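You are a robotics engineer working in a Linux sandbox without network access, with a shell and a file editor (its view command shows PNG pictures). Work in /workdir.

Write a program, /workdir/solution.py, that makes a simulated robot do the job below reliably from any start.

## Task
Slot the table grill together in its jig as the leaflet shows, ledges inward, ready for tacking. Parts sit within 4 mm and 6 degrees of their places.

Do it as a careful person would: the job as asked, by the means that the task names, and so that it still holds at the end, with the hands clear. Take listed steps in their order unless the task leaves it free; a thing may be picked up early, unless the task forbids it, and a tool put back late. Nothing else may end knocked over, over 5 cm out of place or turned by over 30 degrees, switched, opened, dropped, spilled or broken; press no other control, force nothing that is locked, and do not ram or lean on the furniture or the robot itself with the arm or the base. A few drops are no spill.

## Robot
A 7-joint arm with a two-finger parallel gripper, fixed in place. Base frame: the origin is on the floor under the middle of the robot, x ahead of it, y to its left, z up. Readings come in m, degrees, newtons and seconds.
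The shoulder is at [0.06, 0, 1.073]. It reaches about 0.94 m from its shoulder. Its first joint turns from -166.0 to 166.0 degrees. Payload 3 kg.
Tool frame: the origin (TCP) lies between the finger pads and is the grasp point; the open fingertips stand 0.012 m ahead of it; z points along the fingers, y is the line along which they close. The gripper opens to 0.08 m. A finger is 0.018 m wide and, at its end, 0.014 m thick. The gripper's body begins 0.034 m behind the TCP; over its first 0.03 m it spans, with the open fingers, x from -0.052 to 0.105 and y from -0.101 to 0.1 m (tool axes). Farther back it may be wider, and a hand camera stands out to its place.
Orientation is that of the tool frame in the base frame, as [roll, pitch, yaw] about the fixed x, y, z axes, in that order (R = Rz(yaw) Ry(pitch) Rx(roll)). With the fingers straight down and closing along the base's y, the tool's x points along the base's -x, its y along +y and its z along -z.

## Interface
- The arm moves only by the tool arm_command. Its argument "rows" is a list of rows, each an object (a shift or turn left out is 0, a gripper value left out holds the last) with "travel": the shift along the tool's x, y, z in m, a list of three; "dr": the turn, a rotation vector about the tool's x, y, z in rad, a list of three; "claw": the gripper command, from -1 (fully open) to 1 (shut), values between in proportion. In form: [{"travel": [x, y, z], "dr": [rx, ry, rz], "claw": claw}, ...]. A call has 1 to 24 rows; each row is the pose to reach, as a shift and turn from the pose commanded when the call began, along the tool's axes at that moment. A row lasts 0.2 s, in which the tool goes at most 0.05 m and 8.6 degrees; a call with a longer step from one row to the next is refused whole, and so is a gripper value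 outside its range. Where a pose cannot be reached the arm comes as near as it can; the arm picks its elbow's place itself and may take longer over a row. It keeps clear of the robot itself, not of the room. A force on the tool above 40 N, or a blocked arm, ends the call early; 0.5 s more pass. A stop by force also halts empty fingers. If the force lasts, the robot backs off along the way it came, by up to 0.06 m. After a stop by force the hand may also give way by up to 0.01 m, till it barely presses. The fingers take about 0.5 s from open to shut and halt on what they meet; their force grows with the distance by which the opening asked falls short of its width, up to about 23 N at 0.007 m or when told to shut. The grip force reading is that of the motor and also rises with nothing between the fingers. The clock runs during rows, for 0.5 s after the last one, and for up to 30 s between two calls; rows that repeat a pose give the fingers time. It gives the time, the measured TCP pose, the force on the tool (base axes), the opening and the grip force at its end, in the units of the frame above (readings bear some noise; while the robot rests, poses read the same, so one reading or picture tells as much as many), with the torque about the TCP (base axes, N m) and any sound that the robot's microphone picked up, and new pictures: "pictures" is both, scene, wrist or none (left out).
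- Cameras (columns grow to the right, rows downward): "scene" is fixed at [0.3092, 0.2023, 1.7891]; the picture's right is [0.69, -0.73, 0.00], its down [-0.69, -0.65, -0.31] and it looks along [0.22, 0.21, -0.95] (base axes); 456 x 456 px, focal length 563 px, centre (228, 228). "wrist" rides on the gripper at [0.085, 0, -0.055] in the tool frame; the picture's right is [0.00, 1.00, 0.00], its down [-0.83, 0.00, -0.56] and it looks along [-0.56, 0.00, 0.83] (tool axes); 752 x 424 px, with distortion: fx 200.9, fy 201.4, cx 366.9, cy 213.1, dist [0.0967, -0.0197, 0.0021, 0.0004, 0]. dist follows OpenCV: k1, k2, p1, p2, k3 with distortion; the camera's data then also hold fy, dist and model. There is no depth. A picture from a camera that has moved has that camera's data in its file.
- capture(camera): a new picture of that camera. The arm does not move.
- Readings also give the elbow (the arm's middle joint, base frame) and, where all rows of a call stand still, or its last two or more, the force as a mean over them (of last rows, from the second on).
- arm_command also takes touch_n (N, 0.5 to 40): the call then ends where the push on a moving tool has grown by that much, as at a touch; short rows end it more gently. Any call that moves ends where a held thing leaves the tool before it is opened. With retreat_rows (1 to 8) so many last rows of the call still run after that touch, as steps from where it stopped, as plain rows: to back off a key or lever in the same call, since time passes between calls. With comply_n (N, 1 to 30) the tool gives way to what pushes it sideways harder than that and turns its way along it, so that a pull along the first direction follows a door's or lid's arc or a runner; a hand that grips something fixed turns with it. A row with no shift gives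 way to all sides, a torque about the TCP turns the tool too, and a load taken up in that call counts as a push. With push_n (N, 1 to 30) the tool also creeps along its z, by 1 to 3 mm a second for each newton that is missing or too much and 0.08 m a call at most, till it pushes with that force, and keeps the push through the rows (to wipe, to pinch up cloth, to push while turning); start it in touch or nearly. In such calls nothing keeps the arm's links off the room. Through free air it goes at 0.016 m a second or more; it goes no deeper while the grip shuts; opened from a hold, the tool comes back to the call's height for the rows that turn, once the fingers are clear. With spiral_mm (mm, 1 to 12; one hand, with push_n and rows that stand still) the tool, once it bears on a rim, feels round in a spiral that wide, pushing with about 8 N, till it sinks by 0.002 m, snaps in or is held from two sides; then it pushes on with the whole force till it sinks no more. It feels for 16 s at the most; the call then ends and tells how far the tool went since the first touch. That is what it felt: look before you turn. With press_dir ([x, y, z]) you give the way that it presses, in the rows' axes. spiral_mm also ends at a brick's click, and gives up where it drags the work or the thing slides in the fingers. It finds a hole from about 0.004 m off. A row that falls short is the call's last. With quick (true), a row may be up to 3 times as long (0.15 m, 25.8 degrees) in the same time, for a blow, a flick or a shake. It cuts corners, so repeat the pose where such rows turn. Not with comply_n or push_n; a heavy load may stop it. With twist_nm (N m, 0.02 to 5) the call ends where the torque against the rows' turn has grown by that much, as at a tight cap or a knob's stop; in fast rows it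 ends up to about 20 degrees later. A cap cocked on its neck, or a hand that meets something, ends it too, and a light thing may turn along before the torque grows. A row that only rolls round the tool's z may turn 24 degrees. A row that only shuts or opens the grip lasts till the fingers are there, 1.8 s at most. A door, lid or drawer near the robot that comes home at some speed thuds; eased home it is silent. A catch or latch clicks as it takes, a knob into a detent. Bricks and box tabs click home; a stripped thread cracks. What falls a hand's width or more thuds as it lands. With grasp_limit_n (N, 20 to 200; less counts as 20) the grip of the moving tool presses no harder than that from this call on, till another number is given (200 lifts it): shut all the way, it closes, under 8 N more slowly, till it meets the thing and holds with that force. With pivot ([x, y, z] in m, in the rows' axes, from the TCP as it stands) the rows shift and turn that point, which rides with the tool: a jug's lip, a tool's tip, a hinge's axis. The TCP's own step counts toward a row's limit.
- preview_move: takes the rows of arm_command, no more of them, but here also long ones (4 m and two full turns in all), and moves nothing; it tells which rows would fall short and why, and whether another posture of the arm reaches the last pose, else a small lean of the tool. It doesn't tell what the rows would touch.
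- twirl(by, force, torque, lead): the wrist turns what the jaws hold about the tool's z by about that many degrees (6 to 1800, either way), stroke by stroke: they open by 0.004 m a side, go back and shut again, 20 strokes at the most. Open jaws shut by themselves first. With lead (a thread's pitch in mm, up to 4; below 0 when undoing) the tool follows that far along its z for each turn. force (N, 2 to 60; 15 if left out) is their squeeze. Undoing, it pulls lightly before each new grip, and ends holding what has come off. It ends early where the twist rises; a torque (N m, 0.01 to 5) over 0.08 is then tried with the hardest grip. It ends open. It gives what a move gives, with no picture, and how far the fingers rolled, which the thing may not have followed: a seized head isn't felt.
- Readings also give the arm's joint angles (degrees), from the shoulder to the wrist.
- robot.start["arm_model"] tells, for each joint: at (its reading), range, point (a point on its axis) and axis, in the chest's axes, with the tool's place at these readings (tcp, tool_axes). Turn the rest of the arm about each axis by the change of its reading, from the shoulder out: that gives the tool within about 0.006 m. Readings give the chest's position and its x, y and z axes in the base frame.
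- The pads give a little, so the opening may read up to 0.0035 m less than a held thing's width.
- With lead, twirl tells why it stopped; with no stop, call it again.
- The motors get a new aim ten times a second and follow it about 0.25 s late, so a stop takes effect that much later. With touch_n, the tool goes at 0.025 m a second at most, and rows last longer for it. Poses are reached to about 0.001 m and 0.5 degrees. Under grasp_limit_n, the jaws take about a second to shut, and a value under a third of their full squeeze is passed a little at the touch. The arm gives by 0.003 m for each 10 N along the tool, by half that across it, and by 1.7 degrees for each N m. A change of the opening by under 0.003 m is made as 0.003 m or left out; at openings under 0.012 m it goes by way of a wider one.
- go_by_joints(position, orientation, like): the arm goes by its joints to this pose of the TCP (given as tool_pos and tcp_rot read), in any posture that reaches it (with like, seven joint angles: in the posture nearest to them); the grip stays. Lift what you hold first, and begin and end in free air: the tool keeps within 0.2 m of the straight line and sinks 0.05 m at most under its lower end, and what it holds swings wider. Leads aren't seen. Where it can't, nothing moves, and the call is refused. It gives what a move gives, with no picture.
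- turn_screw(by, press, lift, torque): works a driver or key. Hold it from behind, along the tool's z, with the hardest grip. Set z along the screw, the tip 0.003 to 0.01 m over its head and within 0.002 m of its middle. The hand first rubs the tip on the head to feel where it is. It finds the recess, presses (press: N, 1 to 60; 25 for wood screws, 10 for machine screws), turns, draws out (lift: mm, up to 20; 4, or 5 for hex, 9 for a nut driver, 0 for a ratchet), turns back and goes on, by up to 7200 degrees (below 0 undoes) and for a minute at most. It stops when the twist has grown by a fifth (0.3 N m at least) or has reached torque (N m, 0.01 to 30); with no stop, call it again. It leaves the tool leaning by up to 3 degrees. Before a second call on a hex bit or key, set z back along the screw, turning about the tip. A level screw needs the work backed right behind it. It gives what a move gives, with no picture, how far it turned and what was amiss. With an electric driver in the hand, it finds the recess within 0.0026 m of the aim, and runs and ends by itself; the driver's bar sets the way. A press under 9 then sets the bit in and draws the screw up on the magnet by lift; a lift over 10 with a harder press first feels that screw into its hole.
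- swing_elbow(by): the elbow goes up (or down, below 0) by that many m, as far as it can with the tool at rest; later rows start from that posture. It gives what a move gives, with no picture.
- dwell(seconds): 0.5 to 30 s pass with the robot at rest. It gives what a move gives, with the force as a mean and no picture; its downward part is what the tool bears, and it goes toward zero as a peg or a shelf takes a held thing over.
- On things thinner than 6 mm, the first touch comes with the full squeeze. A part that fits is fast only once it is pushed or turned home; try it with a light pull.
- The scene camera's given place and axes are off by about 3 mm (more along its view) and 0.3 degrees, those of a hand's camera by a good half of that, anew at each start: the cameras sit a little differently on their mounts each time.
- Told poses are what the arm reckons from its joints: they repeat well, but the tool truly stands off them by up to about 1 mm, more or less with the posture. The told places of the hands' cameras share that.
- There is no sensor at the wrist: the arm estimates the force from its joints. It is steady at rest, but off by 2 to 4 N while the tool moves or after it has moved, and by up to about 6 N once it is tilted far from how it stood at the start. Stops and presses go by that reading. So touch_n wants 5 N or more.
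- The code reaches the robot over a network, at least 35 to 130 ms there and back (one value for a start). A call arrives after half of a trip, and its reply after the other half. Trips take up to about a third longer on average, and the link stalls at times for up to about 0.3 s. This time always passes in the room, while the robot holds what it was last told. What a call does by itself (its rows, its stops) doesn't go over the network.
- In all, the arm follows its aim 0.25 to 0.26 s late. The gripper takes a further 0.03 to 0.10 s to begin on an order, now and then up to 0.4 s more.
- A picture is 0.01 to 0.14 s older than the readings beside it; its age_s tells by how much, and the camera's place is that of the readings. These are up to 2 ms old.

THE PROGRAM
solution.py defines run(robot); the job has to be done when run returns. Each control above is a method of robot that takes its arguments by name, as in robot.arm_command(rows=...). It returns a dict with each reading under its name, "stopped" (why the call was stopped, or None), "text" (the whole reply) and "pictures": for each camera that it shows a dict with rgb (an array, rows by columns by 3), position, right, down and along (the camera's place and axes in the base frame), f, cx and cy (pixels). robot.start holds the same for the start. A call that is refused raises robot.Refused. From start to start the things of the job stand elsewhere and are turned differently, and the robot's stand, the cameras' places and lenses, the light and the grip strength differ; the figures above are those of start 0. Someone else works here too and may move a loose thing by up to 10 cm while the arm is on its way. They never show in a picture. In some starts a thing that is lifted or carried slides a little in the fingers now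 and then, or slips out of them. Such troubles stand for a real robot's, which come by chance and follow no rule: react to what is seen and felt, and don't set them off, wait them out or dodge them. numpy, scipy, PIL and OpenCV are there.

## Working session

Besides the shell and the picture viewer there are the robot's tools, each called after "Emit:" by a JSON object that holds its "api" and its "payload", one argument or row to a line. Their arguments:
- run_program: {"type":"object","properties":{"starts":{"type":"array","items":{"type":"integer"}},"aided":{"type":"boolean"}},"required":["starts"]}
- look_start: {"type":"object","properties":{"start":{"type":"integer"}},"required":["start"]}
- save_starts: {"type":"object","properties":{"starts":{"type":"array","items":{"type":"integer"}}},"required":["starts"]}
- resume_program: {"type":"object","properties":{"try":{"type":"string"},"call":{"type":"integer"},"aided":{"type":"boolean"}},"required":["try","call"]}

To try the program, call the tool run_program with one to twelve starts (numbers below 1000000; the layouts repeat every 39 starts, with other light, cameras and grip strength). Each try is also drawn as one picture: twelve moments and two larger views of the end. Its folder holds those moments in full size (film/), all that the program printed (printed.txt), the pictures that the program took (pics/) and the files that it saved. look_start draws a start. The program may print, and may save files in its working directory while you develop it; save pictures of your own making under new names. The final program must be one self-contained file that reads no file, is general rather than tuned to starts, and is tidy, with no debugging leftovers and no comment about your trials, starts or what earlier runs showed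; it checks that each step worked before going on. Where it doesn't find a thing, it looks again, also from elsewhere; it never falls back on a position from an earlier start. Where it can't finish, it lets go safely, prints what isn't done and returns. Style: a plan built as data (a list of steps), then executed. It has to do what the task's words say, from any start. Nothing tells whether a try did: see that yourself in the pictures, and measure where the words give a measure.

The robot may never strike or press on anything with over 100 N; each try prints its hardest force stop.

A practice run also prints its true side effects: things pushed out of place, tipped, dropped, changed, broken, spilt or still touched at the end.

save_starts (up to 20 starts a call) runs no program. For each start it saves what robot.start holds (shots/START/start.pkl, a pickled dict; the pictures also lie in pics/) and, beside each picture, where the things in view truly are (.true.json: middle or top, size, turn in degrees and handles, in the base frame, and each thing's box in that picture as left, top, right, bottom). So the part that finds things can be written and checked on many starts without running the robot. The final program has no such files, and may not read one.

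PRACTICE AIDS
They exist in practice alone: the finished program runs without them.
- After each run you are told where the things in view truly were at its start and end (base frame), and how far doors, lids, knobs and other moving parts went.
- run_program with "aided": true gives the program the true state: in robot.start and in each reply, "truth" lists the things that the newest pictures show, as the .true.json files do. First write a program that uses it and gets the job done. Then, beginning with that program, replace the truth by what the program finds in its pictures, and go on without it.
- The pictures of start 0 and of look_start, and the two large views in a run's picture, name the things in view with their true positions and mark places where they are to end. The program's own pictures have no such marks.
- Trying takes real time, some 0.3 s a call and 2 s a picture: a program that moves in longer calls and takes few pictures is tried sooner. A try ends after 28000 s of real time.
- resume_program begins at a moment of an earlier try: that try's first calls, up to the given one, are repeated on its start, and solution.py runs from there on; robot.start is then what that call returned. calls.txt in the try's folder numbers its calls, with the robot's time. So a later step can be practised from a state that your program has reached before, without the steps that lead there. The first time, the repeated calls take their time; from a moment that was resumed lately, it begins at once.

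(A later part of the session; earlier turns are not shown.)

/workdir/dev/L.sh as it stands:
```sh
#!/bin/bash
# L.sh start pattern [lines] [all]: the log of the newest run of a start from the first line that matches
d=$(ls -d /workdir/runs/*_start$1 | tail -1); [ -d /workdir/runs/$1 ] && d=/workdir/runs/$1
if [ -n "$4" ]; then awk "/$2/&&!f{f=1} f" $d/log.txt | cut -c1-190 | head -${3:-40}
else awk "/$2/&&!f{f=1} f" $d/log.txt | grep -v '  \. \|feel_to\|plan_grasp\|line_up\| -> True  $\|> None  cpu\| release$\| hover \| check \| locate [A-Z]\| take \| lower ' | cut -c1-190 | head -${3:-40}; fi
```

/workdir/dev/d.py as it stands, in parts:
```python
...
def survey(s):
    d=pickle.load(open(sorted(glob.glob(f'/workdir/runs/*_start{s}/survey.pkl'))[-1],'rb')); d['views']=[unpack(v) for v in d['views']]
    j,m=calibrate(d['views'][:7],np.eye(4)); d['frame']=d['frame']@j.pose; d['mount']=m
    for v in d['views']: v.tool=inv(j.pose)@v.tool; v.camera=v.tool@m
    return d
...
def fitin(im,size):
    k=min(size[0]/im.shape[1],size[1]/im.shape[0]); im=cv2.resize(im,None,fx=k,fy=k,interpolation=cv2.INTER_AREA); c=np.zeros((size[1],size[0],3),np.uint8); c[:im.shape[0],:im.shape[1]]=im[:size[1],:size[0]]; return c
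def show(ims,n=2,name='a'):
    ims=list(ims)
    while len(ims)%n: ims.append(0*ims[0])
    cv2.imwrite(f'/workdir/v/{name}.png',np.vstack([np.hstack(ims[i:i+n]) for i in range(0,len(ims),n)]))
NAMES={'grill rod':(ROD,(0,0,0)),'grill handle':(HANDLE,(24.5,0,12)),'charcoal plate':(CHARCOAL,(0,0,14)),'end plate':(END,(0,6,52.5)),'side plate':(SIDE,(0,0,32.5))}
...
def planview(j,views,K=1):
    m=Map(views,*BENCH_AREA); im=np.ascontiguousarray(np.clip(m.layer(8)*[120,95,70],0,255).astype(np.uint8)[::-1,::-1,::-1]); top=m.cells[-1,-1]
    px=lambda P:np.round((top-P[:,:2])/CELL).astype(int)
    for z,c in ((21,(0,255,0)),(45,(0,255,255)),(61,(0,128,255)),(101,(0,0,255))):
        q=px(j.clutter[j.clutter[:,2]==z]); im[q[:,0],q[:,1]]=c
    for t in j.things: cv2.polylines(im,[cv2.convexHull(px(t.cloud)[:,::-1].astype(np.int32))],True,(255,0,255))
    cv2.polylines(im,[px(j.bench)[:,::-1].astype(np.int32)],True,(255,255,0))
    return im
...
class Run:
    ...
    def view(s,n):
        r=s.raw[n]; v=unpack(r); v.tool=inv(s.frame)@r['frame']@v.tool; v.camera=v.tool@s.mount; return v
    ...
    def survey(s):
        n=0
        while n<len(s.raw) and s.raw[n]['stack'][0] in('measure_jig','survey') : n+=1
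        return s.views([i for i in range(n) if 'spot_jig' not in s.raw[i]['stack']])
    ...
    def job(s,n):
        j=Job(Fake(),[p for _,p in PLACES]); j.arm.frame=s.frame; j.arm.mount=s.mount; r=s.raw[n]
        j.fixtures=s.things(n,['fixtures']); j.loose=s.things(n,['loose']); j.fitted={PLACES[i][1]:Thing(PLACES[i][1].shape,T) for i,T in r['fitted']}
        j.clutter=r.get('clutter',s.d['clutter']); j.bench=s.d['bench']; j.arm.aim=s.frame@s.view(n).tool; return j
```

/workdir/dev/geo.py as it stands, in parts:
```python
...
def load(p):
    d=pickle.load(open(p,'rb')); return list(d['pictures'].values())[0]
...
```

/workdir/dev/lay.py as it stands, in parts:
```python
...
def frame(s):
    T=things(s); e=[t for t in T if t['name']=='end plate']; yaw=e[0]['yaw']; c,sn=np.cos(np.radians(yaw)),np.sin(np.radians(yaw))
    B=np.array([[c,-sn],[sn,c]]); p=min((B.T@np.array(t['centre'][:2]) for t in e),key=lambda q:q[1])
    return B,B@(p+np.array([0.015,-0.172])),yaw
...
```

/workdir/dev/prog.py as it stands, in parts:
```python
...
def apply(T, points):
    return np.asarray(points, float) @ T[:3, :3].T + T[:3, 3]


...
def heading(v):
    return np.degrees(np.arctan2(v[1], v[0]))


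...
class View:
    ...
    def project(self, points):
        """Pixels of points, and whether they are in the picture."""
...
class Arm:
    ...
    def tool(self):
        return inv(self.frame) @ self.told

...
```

```bash
cd /workdir && for s in 8 10 11; do echo == $s; dev/L.sh 018_start$s 'pick CHARCOAL' 22 all 2>/dev/null; done
```

```text
== 8
 368.4 c140   pick CHARCOAL(102.8 -259.9 0.2 | 92.7 -0.2 -0.1)s0.68 G(0.0 0.0 30.0 | 0.0 30.0 -12.0) o22 c15.2
 373.1 c141       . 10 tool(102.8 -259.8 63.4 | 92.6 29.7 -12.5) F [0.9, 0.5, -0.6] gap 22.2 0.0N J [-12, 72, -20, 54, -7, 32, -105]
 375.1 c142       STOP stopped in row 8: the arm was blocked (forearm on something outside) tool(107.3 -262.5 56.4 | 91.8 30.1 -13.9) F [1.3, 1.3, -3.7] gap 22.2 []
 375.1 c142   pick !! Trouble the fingers met something on the way to the charcoal plate
 375.1 c142  take !! Trouble the fingers met something on the way to the charcoal plate
 375.1 c142 fit !! Trouble the fingers met something on the way to the charcoal plate
 375.1 c142 fit CHARCOAL(0.0 0.0 53.0 | 90.0 0.0 0.0)s0.00
 375.1 c142  take CHARCOAL(102.8 -259.9 0.2 | 92.7 -0.2 -0.1)s0.68 CHARCOAL(0.0 0.0 53.0 | 90.0 0.0 0.0)s0.00
 375.1 c142   locate CHARCOAL(102.8 -259.9 0.2 | 92.7 -0.2 -0.1)s0.68
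 376.7 c143       . 2 tool(107.1 -262.1 132.5 | 92.1 30.0 -13.4) F [0.2, 1.1, -1.5] gap 22.2 0.1N J [-12, 64, -19, 58, -8, 35, -107]
 377.5 c144       . 1 tool(106.9 -262.4 135.3 | 91.8 30.3 -13.9) F [0.2, 1.2, -2.4] gap 22.2 0.1N J [-12, 64, -19, 58, -8, 34, -106]
 380.2 c145       . 8 tool(11.6 -244.7 145.5 | 92.7 -0.1 -0.0) F [0.9, 0.9, -1.6] gap 79.9 0.1N J [-24, 52, -5, 66, 4, 61, -122]
 381.1 c146    look 39 tool(11.6 -244.8 145.2 | 92.8 -0.1 0.1) gap 79.9
 382.8 c147       . 5 tool(85.0 -223.0 145.7 | 92.4 19.9 -0.3) F [-0.6, 1.2, 0.2] gap 79.9 0.1N J [-13, 63, -13, 50, -7, 59, -108]
 383.6 c148    look 40 tool(85.5 -222.6 144.9 | 92.5 19.8 -0.4) gap 79.9
 383.6 c148   pick CHARCOAL(102.8 -259.6 -0.2 | 92.7 -0.2 -0.1)s0.68 G(0.0 0.0 30.0 | 180.0 -30.0 12.0) o22 c15.3
 391.2 c149       . 24 tool(101.1 -255.1 135.3 | -61.3 -30.3 -2.4) F [-0.9, 0.9, -1.8] gap 21.8 0.0N J [0, 69, -40, 58, 20, 39, 37]
 393.6 c150       . 9 tool(102.8 -259.3 62.5 | -87.2 -29.7 12.2) F [-0.2, 0.3, -1.0] gap 21.8 0.0N J [-1, 78, -41, 53, 24, 34, 60]
 395.7 c151       STOP stopped in row 8: the arm was blocked (forearm on something outside) tool(109.4 -259.6 54.3 | -87.9 -29.9 13.8) F [0.2, 0.5, -1.7] gap 21.8 []
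 395.7 c151   pick !! Trouble the fingers met something on the way to the charcoal plate
 395.7 c151  take !! Trouble the fingers met something on the way to the charcoal plate
 395.7 c151 fit !! Trouble the fingers met something on the way to the charcoal plate
== 10
 424.1 c178   pick CHARCOAL(61.9 -228.9 0.0 | 99.6 -0.1 -0.0)s0.66 G(0.0 0.0 30.0 | 0.0 0.0 0.0) o22 c0.0
 430.7 c179       . 21 tool(61.2 -229.3 60.8 | 99.5 -0.2 0.1) F [0.1, 1.0, -0.3] gap 22.0 0.0N J [29, 50, 0, 82, 1, 47, -116]
 431.4 c180       . 1 tool(60.9 -229.3 61.7 | 99.5 -0.2 -0.0) F [0.4, 0.7, -0.5] gap 22.0 0.1N J [29, 50, 0, 82, 1, 47, -116]
 432.2 c181       . 1 tool(62.0 -229.2 61.7 | 99.5 -0.2 -0.0) F [0.5, 0.7, -0.7] gap 22.0 0.0N J [29, 50, 0, 82, 1, 47, -116]
 434.5 c182       . 9 tool(62.2 -228.9 30.2 | 99.5 -0.2 -0.0) F [0.3, 1.3, 0.6] gap 22.0 0.1N J [29, 54, 0, 80, 0, 45, -115]
 435.7 c183       . 2 tool(62.2 -228.9 30.2 | 99.5 -0.2 -0.0) F [0.3, 1.3, 0.7] gap 0.0 18.8N J [29, 54, 0, 80, 0, 45, -115]
 436.8 c184       . 2 tool(62.2 -228.9 30.2 | 99.5 -0.2 -0.0) F [0.3, 1.3, 0.6] gap 22.0 0.0N J [29, 54, 0, 80, 0, 45, -115]
 436.8 c184   pick !! Trouble the fingers missed the charcoal plate
 436.8 c184  take !! Trouble the fingers missed the charcoal plate
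 436.8 c184 fit !! Trouble the fingers missed the charcoal plate
 436.8 c184 fit CHARCOAL(0.0 0.0 53.0 | 90.0 0.0 0.0)s0.00
 436.8 c184  take CHARCOAL(61.9 -228.9 0.0 | 99.6 -0.1 -0.0)s0.66 CHARCOAL(0.0 0.0 53.0 | 90.0 0.0 0.0)s0.00
 436.8 c184   locate CHARCOAL(61.9 -228.9 0.0 | 99.6 -0.1 -0.0)s0.66
 438.8 c185       . 5 tool(62.3 -229.2 134.2 | 99.5 -0.2 -0.0) F [-0.5, 0.5, -1.7] gap 22.0 0.0N J [30, 43, -1, 83, 1, 53, -116]
 440.0 c186       . 3 tool(6.1 -238.7 144.1 | 99.5 -0.2 -0.1) F [0.0, 1.2, -1.3] gap 79.8 0.0N J [28, 33, -1, 98, 1, 47, -118]
 440.8 c187    look 55 tool(6.3 -238.6 144.0 | 99.6 -0.2 0.0) gap 79.8
 444.8 c188       . 16 tool(115.7 -220.3 144.0 | -0.1 -0.0 0.1) F [0.4, 0.6, 0.0] gap 79.8 0.0N J [41, 55, -17, 62, 15, 64, -20]
 445.6 c189    look 56 tool(115.6 -220.5 144.1 | 0.1 0.0 0.2) gap 79.8
 449.8 c190       . 7 tool(-17.8 -291.3 144.0 | 0.1 -0.1 0.2) F [0.5, 0.6, 1.0] gap 79.8 0.2N J [40, 35, -20, 99, 15, 48, -32]
 450.6 c191    look 57 tool(-17.7 -291.0 143.7 | 0.1 -0.0 0.2) gap 79.8
 452.5 c192       . 6 tool(90.4 -272.3 143.4 | 0.0 0.1 0.1) F [-1.0, -0.8, -0.4] gap 79.8 0.1N J [37, 53, -17, 67, 15, 62, -25]
 453.2 c193    look 58 tool(90.3 -272.1 143.6 | 0.2 0.0 0.2) gap 79.8
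== 11
 299.2 c125   pick CHARCOAL(52.5 -289.0 -0.4 | 172.6 -0.2 0.1)s0.71 G(0.0 0.0 30.0 | 0.0 0.0 0.0) o22 c0.0
 303.5 c126       . 11 tool(51.1 -289.4 61.6 | 172.4 -0.1 -0.0) F [-0.3, -1.5, -1.7] gap 22.2 0.2N J [26, 44, -3, 94, 3, 41, -196]
 304.3 c127       . 1 tool(52.3 -289.1 61.5 | 172.4 -0.1 -0.0) F [-0.7, -2.2, -1.9] gap 22.2 0.0N J [26, 44, -3, 93, 3, 41, -196]
 306.6 c128       . 9 tool(52.7 -289.2 30.0 | 172.4 -0.1 -0.0) F [-0.4, -1.1, -1.9] gap 22.2 0.1N J [25, 48, -3, 92, 3, 39, -196]
 307.8 c129       . 2 tool(52.8 -289.1 29.8 | 172.3 -0.6 0.2) F [0.1, -1.1, -2.2] gap 0.0 15.5N J [25, 48, -3, 92, 3, 40, -196]
 308.9 c130       . 2 tool(52.8 -289.2 29.8 | 172.3 -0.6 0.2) F [0.0, -1.2, -2.3] gap 21.8 0.0N J [25, 48, -3, 92, 3, 40, -196]
 308.9 c130   pick !! Trouble the fingers missed the charcoal plate
 308.9 c130  take !! Trouble the fingers missed the charcoal plate
 308.9 c130 fit !! Trouble the fingers missed the charcoal plate
 308.9 c130 fit CHARCOAL(0.0 0.0 53.0 | 90.0 0.0 0.0)s0.00
 308.9 c130  take CHARCOAL(52.5 -289.0 -0.4 | 172.6 -0.2 0.1)s0.71 CHARCOAL(0.0 0.0 53.0 | 90.0 0.0 0.0)s0.00
 308.9 c130   locate CHARCOAL(52.5 -289.0 -0.4 | 172.6 -0.2 0.1)s0.71
 310.9 c131       . 5 tool(52.7 -288.4 134.8 | 172.3 -0.3 0.2) F [-1.2, -1.4, -1.4] gap 21.8 0.0N J [26, 37, -4, 94, 2, 48, -195]
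 312.1 c132       . 3 tool(44.6 -342.8 144.8 | 172.4 -0.4 0.1) F [-1.8, -1.6, -1.7] gap 79.9 0.0N J [21, 38, -3, 90, 2, 51, -200]
 312.9 c133    look 36 tool(44.0 -343.5 145.0 | 172.3 -0.4 0.2) gap 79.9
 314.9 c134       . 6 tool(58.4 -234.0 144.4 | 172.3 -0.4 0.3) F [-1.4, -2.6, -1.8] gap 79.9 0.1N J [30, 34, -3, 98, 1, 48, -190]
 315.6 c135    look 37 tool(58.4 -234.4 144.4 | 172.3 -0.4 0.2) gap 79.9
 319.4 c136       . 5 tool(89.8 -315.7 144.5 | 171.9 -0.1 -0.0) F [-0.8, -1.3, -2.4] gap 79.9 0.0N J [24, 44, -2, 80, 2, 55, -195]
 320.1 c137    look 38 tool(89.8 -315.6 144.9 | 171.8 -0.0 0.0) gap 79.9
 322.1 c138       . 6 tool(105.7 -205.9 145.0 | 171.9 -0.0 0.1) F [-0.6, -0.7, -4.0] gap 79.9 0.0N J [32, 40, -2, 87, 1, 52, -186]
 322.8 c139    look 39 tool(105.7 -206.4 144.8 | 171.8 -0.0 0.0) gap 79.9
 327.1 c140       . 6 tool(129.1 -320.8 145.2 | 171.9 -0.0 -0.0) F [0.1, 0.0, -1.2] gap 79.9 0.1N J [25, 53, -3, 64, 3, 62, -195]
```

```bash
cd /workdir && grep -n STOP runs/018_start11/log.txt | grep -v touch | cut -c1-200; cat runs/018_start8/printed.txt | tail -5; dev/L.sh 018_start8 '395.7 c151 fit' 22 2>/dev/null; cd dev; cat > a_.py <<'E'
from d import *
ims=[]
for s,n in ((8,38),(22,62),(7,30)):
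    r=Run(f'018_start{s}'); j=r.job(n); ims.append(planview(j,r.survey()))
ims.append(cv2.resize(cv2.imread('/workdir/runs/018_start8/film/'+sorted(os.listdir('/workdir/runs/018_start8/film'))[6]),ims[0].shape[1::-1]))
show(ims)
E
rm -f ../v/a.png; python a_.py
```

```text
484: 502.3 c230       STOP stopped in row 9: the force on the tool passed its limit at 40 N (the readings are from after the stop) tool(-186.9 63.0 13.6 | 38.2 -0.5 0.1) F [-0.4, -1.7, -1.0] gap 22.6 
fit the charcoal plate: the fingers met something on the way to the charcoal plate
fit the charcoal plate: the fingers met something on the way to the charcoal plate
The grill is slotted together.
time 718.4 cpu 195 views 80 calls 322
 395.7 c151 fit !! Trouble the fingers met something on the way to the charcoal plate
 395.7 c151 fit CHARCOAL(0.0 0.0 53.0 | 90.0 0.0 0.0)s0.00
 401.1 c154    look 41 tool(46.8 -263.0 143.3 | -87.1 -15.0 -0.2) gap 79.9
 403.7 c156    look 42 tool(49.4 -205.7 143.6 | -87.4 0.2 -0.3) gap 79.9
 403.7 c156   pick CHARCOAL(102.8 -258.3 -0.1 | 92.5 0.1 -0.0)s0.68 G(12.0 0.0 30.0 | -0.0 20.0 -12.0) o22 c11.9
 419.6 c162  put CHARCOAL(0.0 0.0 53.0 | 90.0 0.0 0.0)s0.00 60 False
 419.6 c162  put -> False  
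 419.6 c162  lay_aside
 419.6 c162   put CHARCOAL(80.0 -200.0 0.0 | 90.0 0.0 0.0)s0.00 8
 429.7 c164      look 43 tool(78.6 -188.5 54.2 | 90.2 19.7 0.4) gap 3.7
 429.7 c164     read_grip -> None CHARCOAL(1.7 0.2 32.8 | 179.9 20.5 -179.8)s0.55 true-seen [ 0.  -0.5 -0.8] tilt 1 
 439.8 c171 fit CHARCOAL(0.0 0.0 53.0 | 90.0 0.0 0.0)s0.00
 444.2 c174    look 44 tool(25.6 -199.7 145.4 | 89.9 0.5 0.1) gap 79.5
 446.2 c176    look 45 tool(61.5 -168.4 145.0 | 89.9 0.1 -0.1) gap 79.5
 446.2 c176   pick CHARCOAL(79.9 -200.3 0.1 | 90.1 -0.3 -0.1)s0.00 G(0.0 0.0 30.0 | 0.0 0.0 -8.0) o22 c4.0
 454.8 c180  put CHARCOAL(0.0 0.0 53.0 | 90.0 0.0 0.0)s0.00 60 False
 460.0 c182     look 46 tool(1.0 0.6 158.8 | 89.8 0.3 0.0) gap 3.7
 460.0 c182    read_grip -> None CHARCOAL(-0.2 -0.0 30.9 | -179.9 -0.2 179.4)s0.46 true-seen [-0.2 -0.2 -1.7] tilt 1 
 475.0 c191   look 47 tool(45.5 0.4 169.2 | 89.8 0.2 -0.2) gap 79.5
 475.0 c191   inspect CHARCOAL(0.0 0.0 53.0 | 90.0 0.0 0.0)s0.00 [v47] -> CHARCOAL(1.1 -1.9 53.3 | 90.0 -1.0 0.2)s0.57 OK 
 475.0 c191 fit ROD(0.0 -56.0 109.0 | 0.0 0.0 0.0)s0.00
 481.1 c193    look 48 tool(-124.2 -99.5 144.8 | 0.1 -0.2 -0.3) gap 79.5
```

View /workdir/v/a.png

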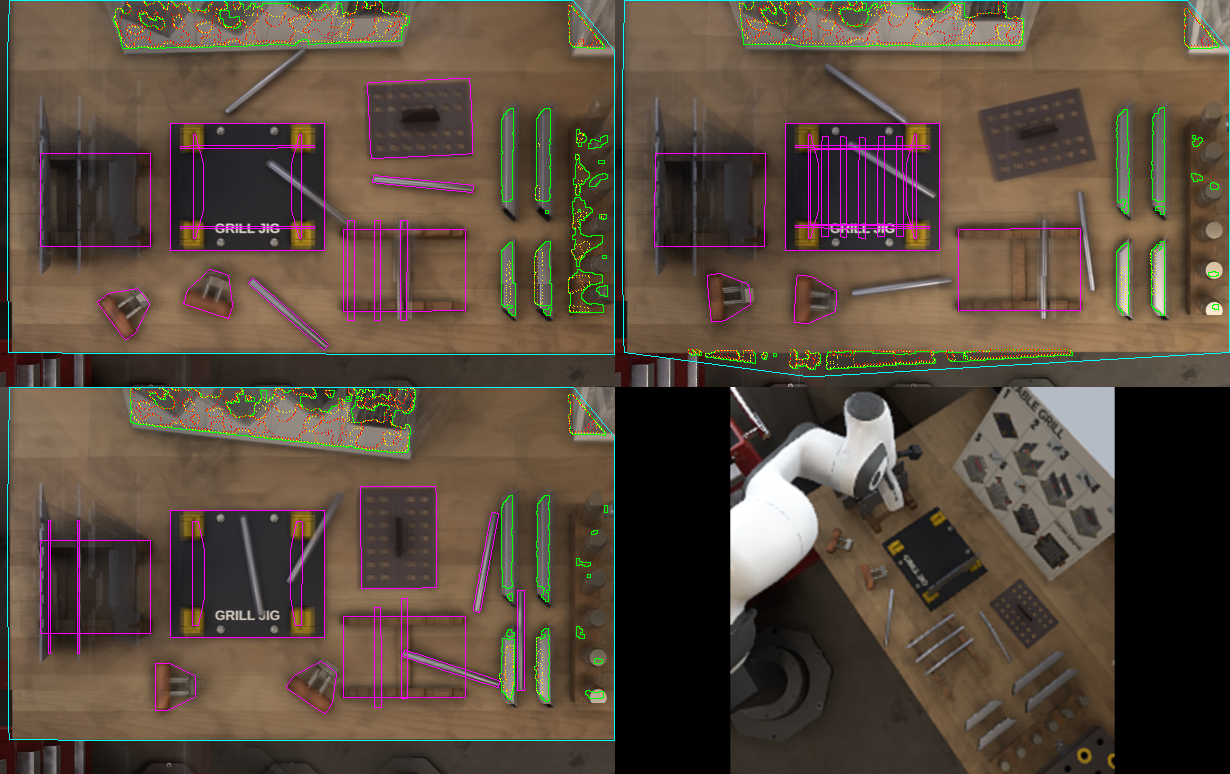

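```bash
cd /workdir && sed -n 476,492p runs/018_start11/log.txt | cut -c1-200; dev/L.sh 018_start7 'met something' 3 2>/dev/null; grep -n 'pick ROD\|STOP' runs/018_start7/log.txt | cut -c1-170 | tail -32
```

```text
 487.2 c224  take ROD(-186.8 63.0 5.6 | 38.1 -0.4 0.0)s1.00 ROD(0.0 56.0 109.0 | 0.0 0.0 0.0)s0.00
 487.2 c224   locate ROD(-186.8 63.0 5.6 | 38.1 -0.4 0.0)s1.00
 490.4 c225       . 11 tool(-219.9 106.7 144.7 | -0.1 -0.2 0.0) F [-0.2, -0.7, -1.7] gap 79.9 0.1N J [82, -5, -17, 158, -3, 27, 23]
 491.2 c226    look 60 tool(-219.9 106.7 144.7 | -0.2 -0.2 0.0) gap 79.9
 493.1 c227       . 6 tool(-152.2 19.6 145.1 | -0.1 -0.1 0.1) F [-1.3, -1.2, -1.4] gap 79.9 0.0N J [74, 0, -22, 150, 0, 28, 6]
 493.8 c228    look 61 tool(-152.3 19.8 145.1 | -0.2 -0.2 0.0) gap 79.9
 493.8 c228   pick ROD(-187.2 63.0 5.7 | 38.3 -0.5 0.0)s1.00 G(0.0 0.0 7.9 | 0.0 0.0 0.0) o22 c1.1
 499.9 c229       . 14 tool(-186.7 63.0 43.0 | 38.2 -0.6 0.1) F [-0.7, -1.1, -0.9] gap 22.6 0.0N J [75, 17, -12, 152, 22, 10, -41]
 502.3 c230       STOP stopped in row 9: the force on the tool passed its limit at 40 N (the readings are from after the stop) tool(-186.9 63.0 13.6 | 38.2 -0.5 0.1) F [-0.4, -1.7, -1.0] gap 22.6 []
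 503.5 c231       . 2 tool(-186.8 63.3 12.9 | 38.2 -0.6 0.1) F [-1.6, -1.7, -1.3] gap 9.2 22.0N J [70, 23, -6, 150, 25, 6, -44]
 503.5 c231  take -> None  cpu 3
 503.5 c231  put ROD(0.0 56.0 109.0 | 0.0 0.0 0.0)s0.00 10 False
 503.5 c231   hover ROD(0.0 56.0 109.0 | 0.0 0.0 0.0)s0.00 10
 507.1 c232       . 14 tool(1.1 56.3 138.6 | -0.0 -0.3 0.0) F [-0.9, 0.0, -2.4] gap 9.2 22.0N J [79, 25, -26, 118, 16, 39, -2]
 507.8 c233     look 62 tool(1.0 56.3 138.8 | 0.0 -0.3 0.0) gap 9.2
 507.8 c233    read_grip -> None ROD(0.9 0.0 7.2 | -180.0 -0.1 -180.0)s0.00 true-seen [-0.5 -0.4  0.3] tilt 1 
 507.8 c233   hover -> (0.0 56.0 109.0 | 0.0 0.0 0.0)  
 510.7 c222   pick !! Trouble the fingers met something on the way to the rod
 510.7 c222 fit !! Trouble the fingers met something on the way to the rod
 510.7 c222 fit ROD(0.0 28.0 109.0 | 0.0 0.0 0.0)s0.00
63: 104.1 c37    pick ROD(51.9 -99.5 13.0 | 149.3 -0.2 0.0)s1.00 G(-60.0 0.0 1.3 | 180.0 0.0 0.0) o22 c4.1
101: 138.9 c55    pick ROD(10.6 -6.6 13.1 | 10.3 -0.6 0.0)s1.00 G(0.0 0.0 9.5 | 0.0 0.0 0.0) o22 c2.8
156: 198.3 c82         STOP stopped in row 9: touch tool(0.4 -79.6 92.7 | -0.1 -0.1 -0.3) F [-0.2, 0.0, -0.3] gap 3.0 []
199: 245.7 c104        STOP stopped in row 9: touch tool(0.1 80.0 92.6 | 0.1 0.3 0.1) F [-2.6, -1.7, -0.1] gap 3.0 []
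251: 289.8 c123        STOP stopped in row 11: touch tool(60.3 0.3 93.0 | 90.2 -0.2 -0.4) F [0.0, -0.4, -0.7] gap 3.0 []
358: 397.1 c171   pick ROD(-124.0 -195.6 20.1 | -0.2 -0.3 -0.0)s0.00 G(0.0 0.0 7.9 | 0.0 0.0 0.0) o22 c1.1
394: 429.8 c187   pick ROD(-111.5 -235.0 20.2 | -0.1 -0.4 -0.0)s0.00 G(12.0 0.0 1.3 | 0.0 0.0 0.0) o22 c0.2
430: 463.5 c203   pick ROD(-143.0 -306.2 8.0 | 72.0 -2.3 0.0)s1.00 G(12.0 0.0 5.3 | 180.0 0.0 0.0) o22 c0.9
466: 501.2 c219   pick ROD(-100.0 -410.4 6.5 | -0.1 0.6 0.0)s0.82 G(37.6 0.0 9.3 | 0.0 10.0 0.0) o22 c3.2
469: 510.7 c222       STOP stopped in row 9: touch tool(-62.1 -411.0 21.2 | -0.3 10.7 -0.6) F [-1.1, 1.4, 3.3] gap 22.2 []
481: 521.0 c227   pick ROD(17.4 -357.6 5.4 | 169.2 0.3 0.0)s1.00 G(24.0 -0.5 9.1 | 0.0 0.0 3.0) o16 c3.9
503: 552.2 c240        STOP stopped in row 8: touch tool(24.1 27.8 118.6 | -0.3 -0.1 -0.1) F [-0.2, -0.1, 3.6] gap 8.9 []
522: 567.6 c248   pick ROD(-99.7 -410.4 6.1 | -0.1 0.2 0.0)s0.82 G(49.6 0.0 9.3 | 0.0 10.0 0.0) o22 c4.4
525: 576.9 c251       STOP stopped in row 5: touch tool(-49.3 -410.4 33.6 | -0.1 10.0 0.2) F [0.7, 1.5, 2.7] gap 22.2 []
537: 587.5 c256   pick ROD(-100.0 -410.3 6.9 | -0.1 0.3 -0.0)s0.82 G(39.7 0.0 10.2 | 0.0 20.0 0.0) o22 c5.3
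540: 597.6 c259       STOP stopped in row 6: touch tool(-59.6 -410.4 30.6 | -0.0 20.3 0.1) F [-1.8, 0.8, 2.6] gap 22.6 []
552: 609.6 c264   pick ROD(-99.7 -410.3 5.8 | -0.1 0.5 0.0)s0.82 G(36.0 0.0 7.9 | 0.0 0.0 0.0) o22 c2.5
554: 620.9 c266       STOP stopped in row 7: touch tool(-63.3 -409.6 23.2 | -0.2 0.5 -0.1) F [-0.3, 0.8, 2.5] gap 22.6 []
566: 633.7 c271   pick ROD(-99.7 -410.4 6.4 | -0.1 0.2 0.0)s0.82 G(37.6 0.0 9.3 | 0.0 10.0 0.0) o22 c3.2
569: 648.1 c274       STOP stopped in row 8: touch tool(-61.9 -411.1 22.0 | -0.0 10.2 -0.2) F [-1.9, -0.1, 2.6] gap 21.8 []
581: 662.4 c279   pick ROD(-99.9 -410.4 6.3 | -0.0 0.5 0.0)s0.82 G(48.0 -0.5 9.2 | 0.0 0.0 3.0) o22 c5.1
583: 677.3 c281       STOP stopped in row 6: touch tool(-51.8 -410.5 31.6 | 0.2 0.6 3.3) F [-2.0, 0.7, 2.5] gap 21.8 []
595: 693.3 c286   pick ROD(-99.9 -410.2 6.2 | 0.1 0.9 0.0)s0.82 G(34.1 -0.6 10.6 | 0.0 -10.0 3.0) o22 c4.6
600: 711.2 c291       STOP stopped in row 7: touch tool(-65.0 -411.5 29.8 | 0.1 -9.2 2.5) F [-1.5, 1.4, 3.3] gap 21.8 []
612: 728.9 c296   pick ROD(-99.9 -410.3 6.5 | 0.2 1.1 0.0)s0.82 G(39.7 0.0 10.2 | 0.0 20.0 0.0) o22 c5.3
614: 745.5 c298       STOP stopped in row 6: touch tool(-60.2 -409.9 30.8 | 0.1 21.3 -0.1) F [-0.4, 1.2, 0.8] gap 22.2 []
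626: 764.4 c303   pick ROD(-99.9 -410.6 6.3 | -0.1 0.3 0.0)s0.82 G(46.1 -0.6 10.6 | 0.0 -10.0 3.0) o22 c5.7
628: 786.3 c305       STOP stopped in row 7: touch tool(-53.2 -411.3 30.9 | -0.2 -9.8 3.1) F [-1.1, 0.2, 2.0] gap 22.2 []
640: 810.8 c310   pick ROD(-99.9 -410.3 6.8 | -0.1 0.2 0.0)s0.82 G(49.6 0.0 9.3 | 0.0 10.0 0.0) o22 c4.4
643: 830.7 c313       STOP stopped in row 6: touch tool(-49.8 -410.2 33.6 | -0.0 10.0 0.3) F [-0.3, 1.1, 1.9] gap 22.2 []
```

```bash
cd /workdir/dev; grep -n 'look ' ../runs/018_start7/log.txt | sed -n '50,62p' | cut -c1-120; cat > a_.py <<'E'
from d import *
import json
r=Run('018_start7')
seen={}
for x in r.raw:
    for t in x['truth'] or []:
        if t['name'] not in NAMES: seen[(t['name'],tuple(np.round(t['centre'],2)))]=t
for k,t in seen.items(): print(t['name'],apply(inv(r.frame),np.array(t['centre'])*1000),t['size'],round(t.get('yaw',0)-heading(r.frame[:,0])))
ns=[i for i,x in enumerate(r.raw) if norm(r.view(i).tool[:2,3]-(-100,-410))<110][:6]; print(ns)
ims=[]
for n in ns[:4]:
    v=r.view(n); c=v.project(np.array([-60,-415,10.]))[0].astype(int); im=v.rgb[max(c[1]-70,0):c[1]+70,max(c[0]-100,0):c[0]+100,::-1]
    ims.append(fitin(cv2.convertScaleAbs(cv2.resize(im,None,fx=4,fy=4,interpolation=cv2.INTER_CUBIC),alpha=1.4),(700,490)))
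show(ims)
E
rm -f ../v/a.png; python a_.py
```

```text
418: 453.5 c199   look 49 tool(-0.4 -28.2 169.9 | -0.2 0.2 0.1) gap 79.9
426: 460.6 c201    look 50 tool(-195.8 -288.9 145.6 | -0.2 0.2 0.1) gap 79.9
428: 463.5 c203    look 51 tool(-91.3 -323.1 145.2 | -0.2 0.1 0.1) gap 79.9
439: 483.3 c209     look 52 tool(-11.8 -0.2 137.8 | 0.0 0.2 0.0) gap 9.2
455: 492.1 c215   look 53 tool(-0.1 -0.4 169.8 | 0.0 0.2 0.0) gap 79.9
463: 498.2 c217    look 54 tool(-101.2 -354.9 145.5 | 0.0 0.3 0.0) gap 79.9
465: 501.2 c219    look 55 tool(-100.8 -464.9 145.7 | 0.0 0.3 0.0) gap 79.9
478: 518.1 c225    look 56 tool(6.5 -412.3 144.9 | -0.2 -0.1 0.7) gap 79.5
480: 521.0 c227    look 57 tool(27.5 -304.3 145.9 | -0.2 -0.1 0.7) gap 79.5
493: 546.8 c236     look 58 tool(24.9 27.9 141.3 | -0.4 -0.4 -0.1) gap 8.9
511: 557.7 c244   look 59 tool(-0.7 28.0 169.5 | 0.1 -0.0 0.1) gap 79.9
519: 564.6 c246    look 60 tool(-99.2 -355.3 143.4 | 0.1 -0.0 0.1) gap 79.9
521: 567.6 c248    look 61 tool(-99.1 -465.3 143.4 | 0.1 0.0 0.1) gap 79.9
short mitred tube [-139.58 -392.46    9.95] [0.124, 0.02, 0.02] 0
leaflet [292.83 -46.96 132.92] [0.42, 0.193, 0.265] -97
long mitred tube [  35.07 -391.58    9.93] [0.174, 0.02, 0.02] 0
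long mitred tube [  35.13 -443.9     9.92] [0.174, 0.02, 0.02] 0
locating peg [  22.46 -504.73   31.92] [0.025, 0.025, 0.052] -90
locating peg [  70.55 -504.68   31.92] [0.025, 0.025, 0.052] -90
locating peg [ -24.91 -505.48   31.93] [0.025, 0.025, 0.052] -90
locating peg [ -73.   -505.53   31.93] [0.025, 0.025, 0.052] -91
short mitred tube [-140.24 -444.08    9.94] [0.124, 0.02, 0.02] 0
locating peg [-121.79 -504.88   31.94] [0.025, 0.025, 0.052] -90
locating peg [-169.87 -504.92   31.94] [0.025, 0.025, 0.052] -90
[11, 12, 51, 54, 55, 56]
```

View /workdir/v/a.png

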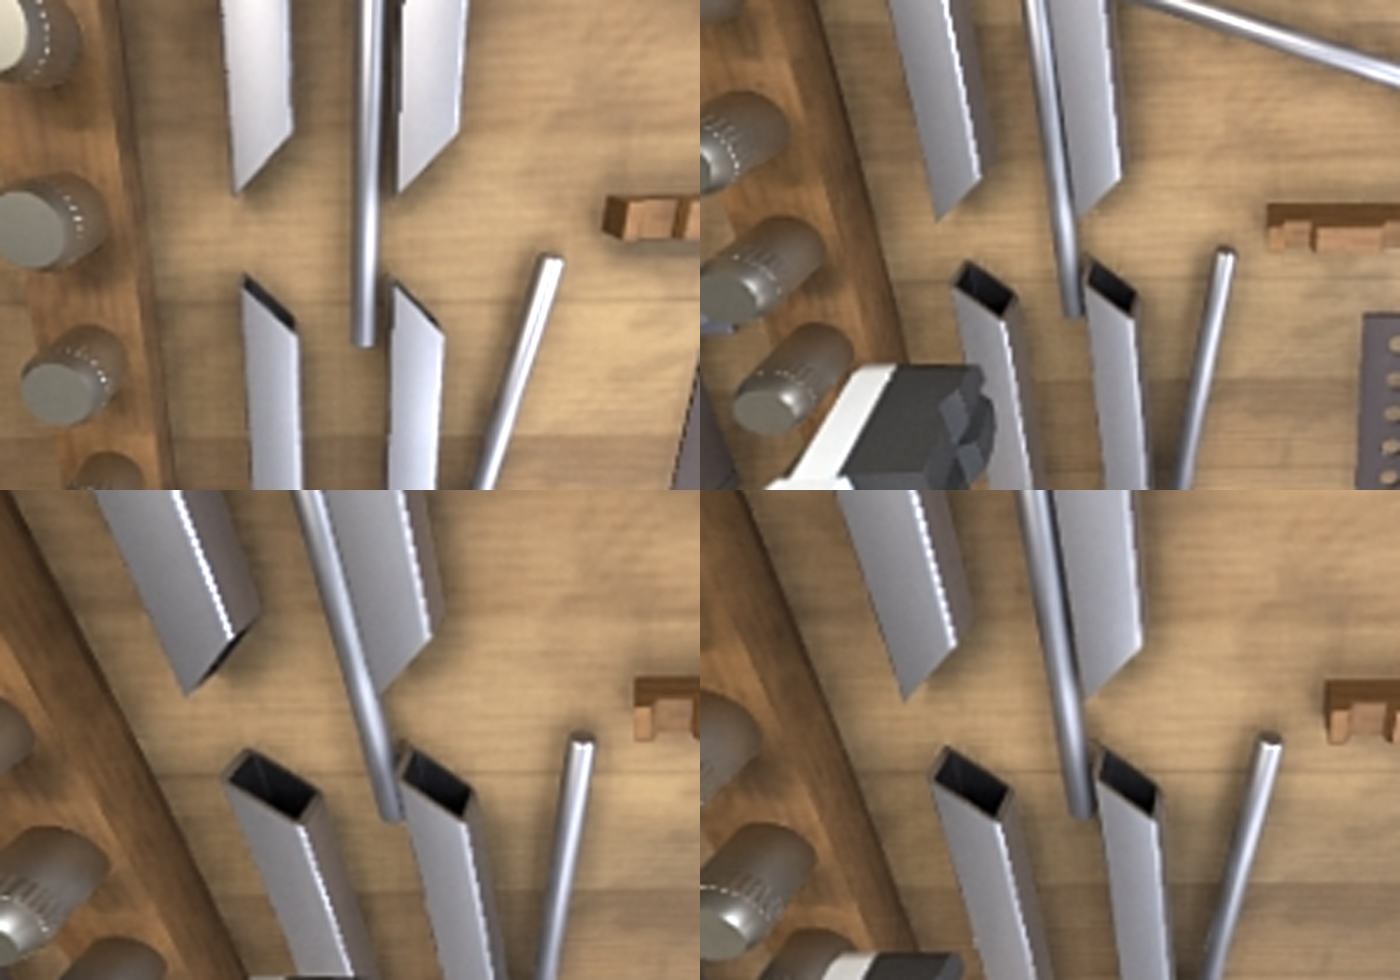

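```bash
cd /workdir/dev; cat > a_.py <<'E'
from d import *
import json
r=Run('018_start7')
last={}
for i,x in enumerate(r.raw):
    for t in x['truth'] or []:
        if 'tube' in t['name'] and i>8:
            p=apply(inv(r.frame),np.array(t['centre'])*1000); k=(t['name'],round(p[1]/50))
            if k not in last or norm(last[k]-p)>0.8: print(i,t['name'],p,t['yaw']); last[k]=p
t=json.load(open(glob.glob('/workdir/shots/0/pics/*scene*.true.json')[0])); print([x['name'] for x in (t if isinstance(t,list) else t['things'])])
E
python a_.py; ls; ls ../runs | head -30 | tr '\n' ' '; ls ../runs/*/survey.pkl | wc -l
```

```text
9 long mitred tube [  35.07 -391.58    9.93] 45.0
9 long mitred tube [  35.13 -443.9     9.92] 45.0
9 short mitred tube [-139.58 -392.46    9.95] 45.0
12 short mitred tube [-140.24 -444.08    9.94] 45.0
['end plate', 'side plate', 'grill handle', 'end plate', 'side plate', 'grill handle', 'charcoal plate', 'grill rod', 'grill rod', 'grill rod', 'grill rod', 'grill rod', 'short mitred tube']
L.sh
a_.py
ba.py
build.sh
core.py
d.py
e.py
e1.py
e10.py
e2.py
e3.py
e4.py
e5.py
e6.py
e7.py
e8.py
e9.py
geo.py
lay.py
lib0.py
m1.py
m2.py
m3.py
m4.py
m5.py
prog.py
sheet.py
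sub.py
t_hand.py
t_log.py
t_survey.py
x.py
002_start1 004_start0 005_start0 006_start0 007_start0 008_start0 009_start0 009_start24 009_start35 009_start7 010_start0 011_start0 012_start0 013_start0 014_start1 014_start2 014_start3 015_start1 015_start2 015_start4 015_start5 016_start4 016_start5 017_start10 017_start11 017_start12 017_start13 017_start6 017_start7 017_start8 4
```

```bash
cd /workdir/dev; cat lay.py | head -40; python lay.py 2>&1 | head -50 | cut -c1-220
```

```text
import json,numpy as np,cv2
def things(s):
    T={}
    for c in ('scene','wrist'):
        for t in json.load(open(f'shots/{s}/pics/000_{c}.true.json'))['things']:
            T[(t['name'],tuple(t['centre']))]=t
    return list(T.values())
def frame(s):
    T=things(s); e=[t for t in T if t['name']=='end plate']; yaw=e[0]['yaw']; c,sn=np.cos(np.radians(yaw)),np.sin(np.radians(yaw))
    B=np.array([[c,-sn],[sn,c]]); p=min((B.T@np.array(t['centre'][:2]) for t in e),key=lambda q:q[1])
    return B,B@(p+np.array([0.015,-0.172])),yaw
if __name__=='__main__':
    im=np.full((1000,1600,3),255,np.uint8)
    px=lambda q:(int(700-q[1]*1500),int(520-q[0]*1500))
    col={'grill rod':(200,0,0),'grill handle':(0,100,255),'charcoal plate':(0,150,0)}
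    for s in range(39):
        B,J,yaw=frame(s); out=[]
        for t in things(s):
            if 'size' not in t: out.append(t['name']); continue
            q=B.T@(np.array(t['centre'][:2])-J); a=np.radians(t.get('yaw',yaw)-yaw); d=np.array([np.cos(a),np.sin(a)]); n=np.array([-d[1],d[0]])
            sx,sy=t['size'][0]/2,t['size'][1]/2
            pts=np.array([px(q+i*sx*d+j*sy*n) for i,j in((1,1),(1,-1),(-1,-1),(-1,1))])
            cv2.polylines(im,[pts],True,col.get(t['name'],(120,120,120)),1)
            r=np.hypot(t['centre'][0]-0.06,t['centre'][1])
            if t['name']=='grill rod': cv2.putText(im,str(s),px(q),0,0.4,(0,0,255),1)
            if r>0.75 and t['name'] in col or r<0.36: out.append((t['name'][:8],float(round(r,3)),t.get('yaw')))
            if t['name']=='leaflet': out.append(('leaf',np.round(q,3).tolist(),t['yaw']-yaw,t['size']))
        print(s,yaw,np.round(B.T@(J-[0.06,0]),3),out)
    cv2.rectangle(im,px((0.095,0.115)),px((-0.095,-0.115)),(0,0,0),2)
    cv2.imwrite('v/a.png',im)
Traceback (most recent call last):
  File "/workdir/dev/lay.py", line 17, in <module>
    B,J,yaw=frame(s); out=[]
            ~~~~~^^^
  File "/workdir/dev/lay.py", line 9, in frame
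    T=things(s); e=[t for t in T if t['name']=='end plate']; yaw=e[0]['yaw']; c,sn=np.cos(np.radians(yaw)),np.sin(np.radians(yaw))
  File "/workdir/dev/lay.py", line 5, in things
    for t in json.load(open(f'shots/{s}/pics/000_{c}.true.json'))['things']:
                       ~~~~^^^^^^^^^^^^^^^^^^^^^^^^^^^^^^^^^^^^^
FileNotFoundError: [Errno 2] No such file or directory: 'shots/0/pics/000_scene.true.json'
```

```bash
cd /workdir; python dev/lay.py | cut -c1-150 | grep leaf | head -40
```

```text
7 45.0 [0.627 0.026] [('leaf', [0.298, -0.041], -97.0, [0.42, 0.193, 0.265])]
14 0.0 [ 0.46  -0.166] [('grill ha', 0.315, 107.0), ('leaf', [0.325, -0.091], -92.0, [0.42, 0.193, 0.265])]
16 45.0 [0.477 0.077] [('grill ha', 0.299, 42.0), ('leaf', [0.222, 0.116], -88.0, [0.42, 0.193, 0.265])]
```

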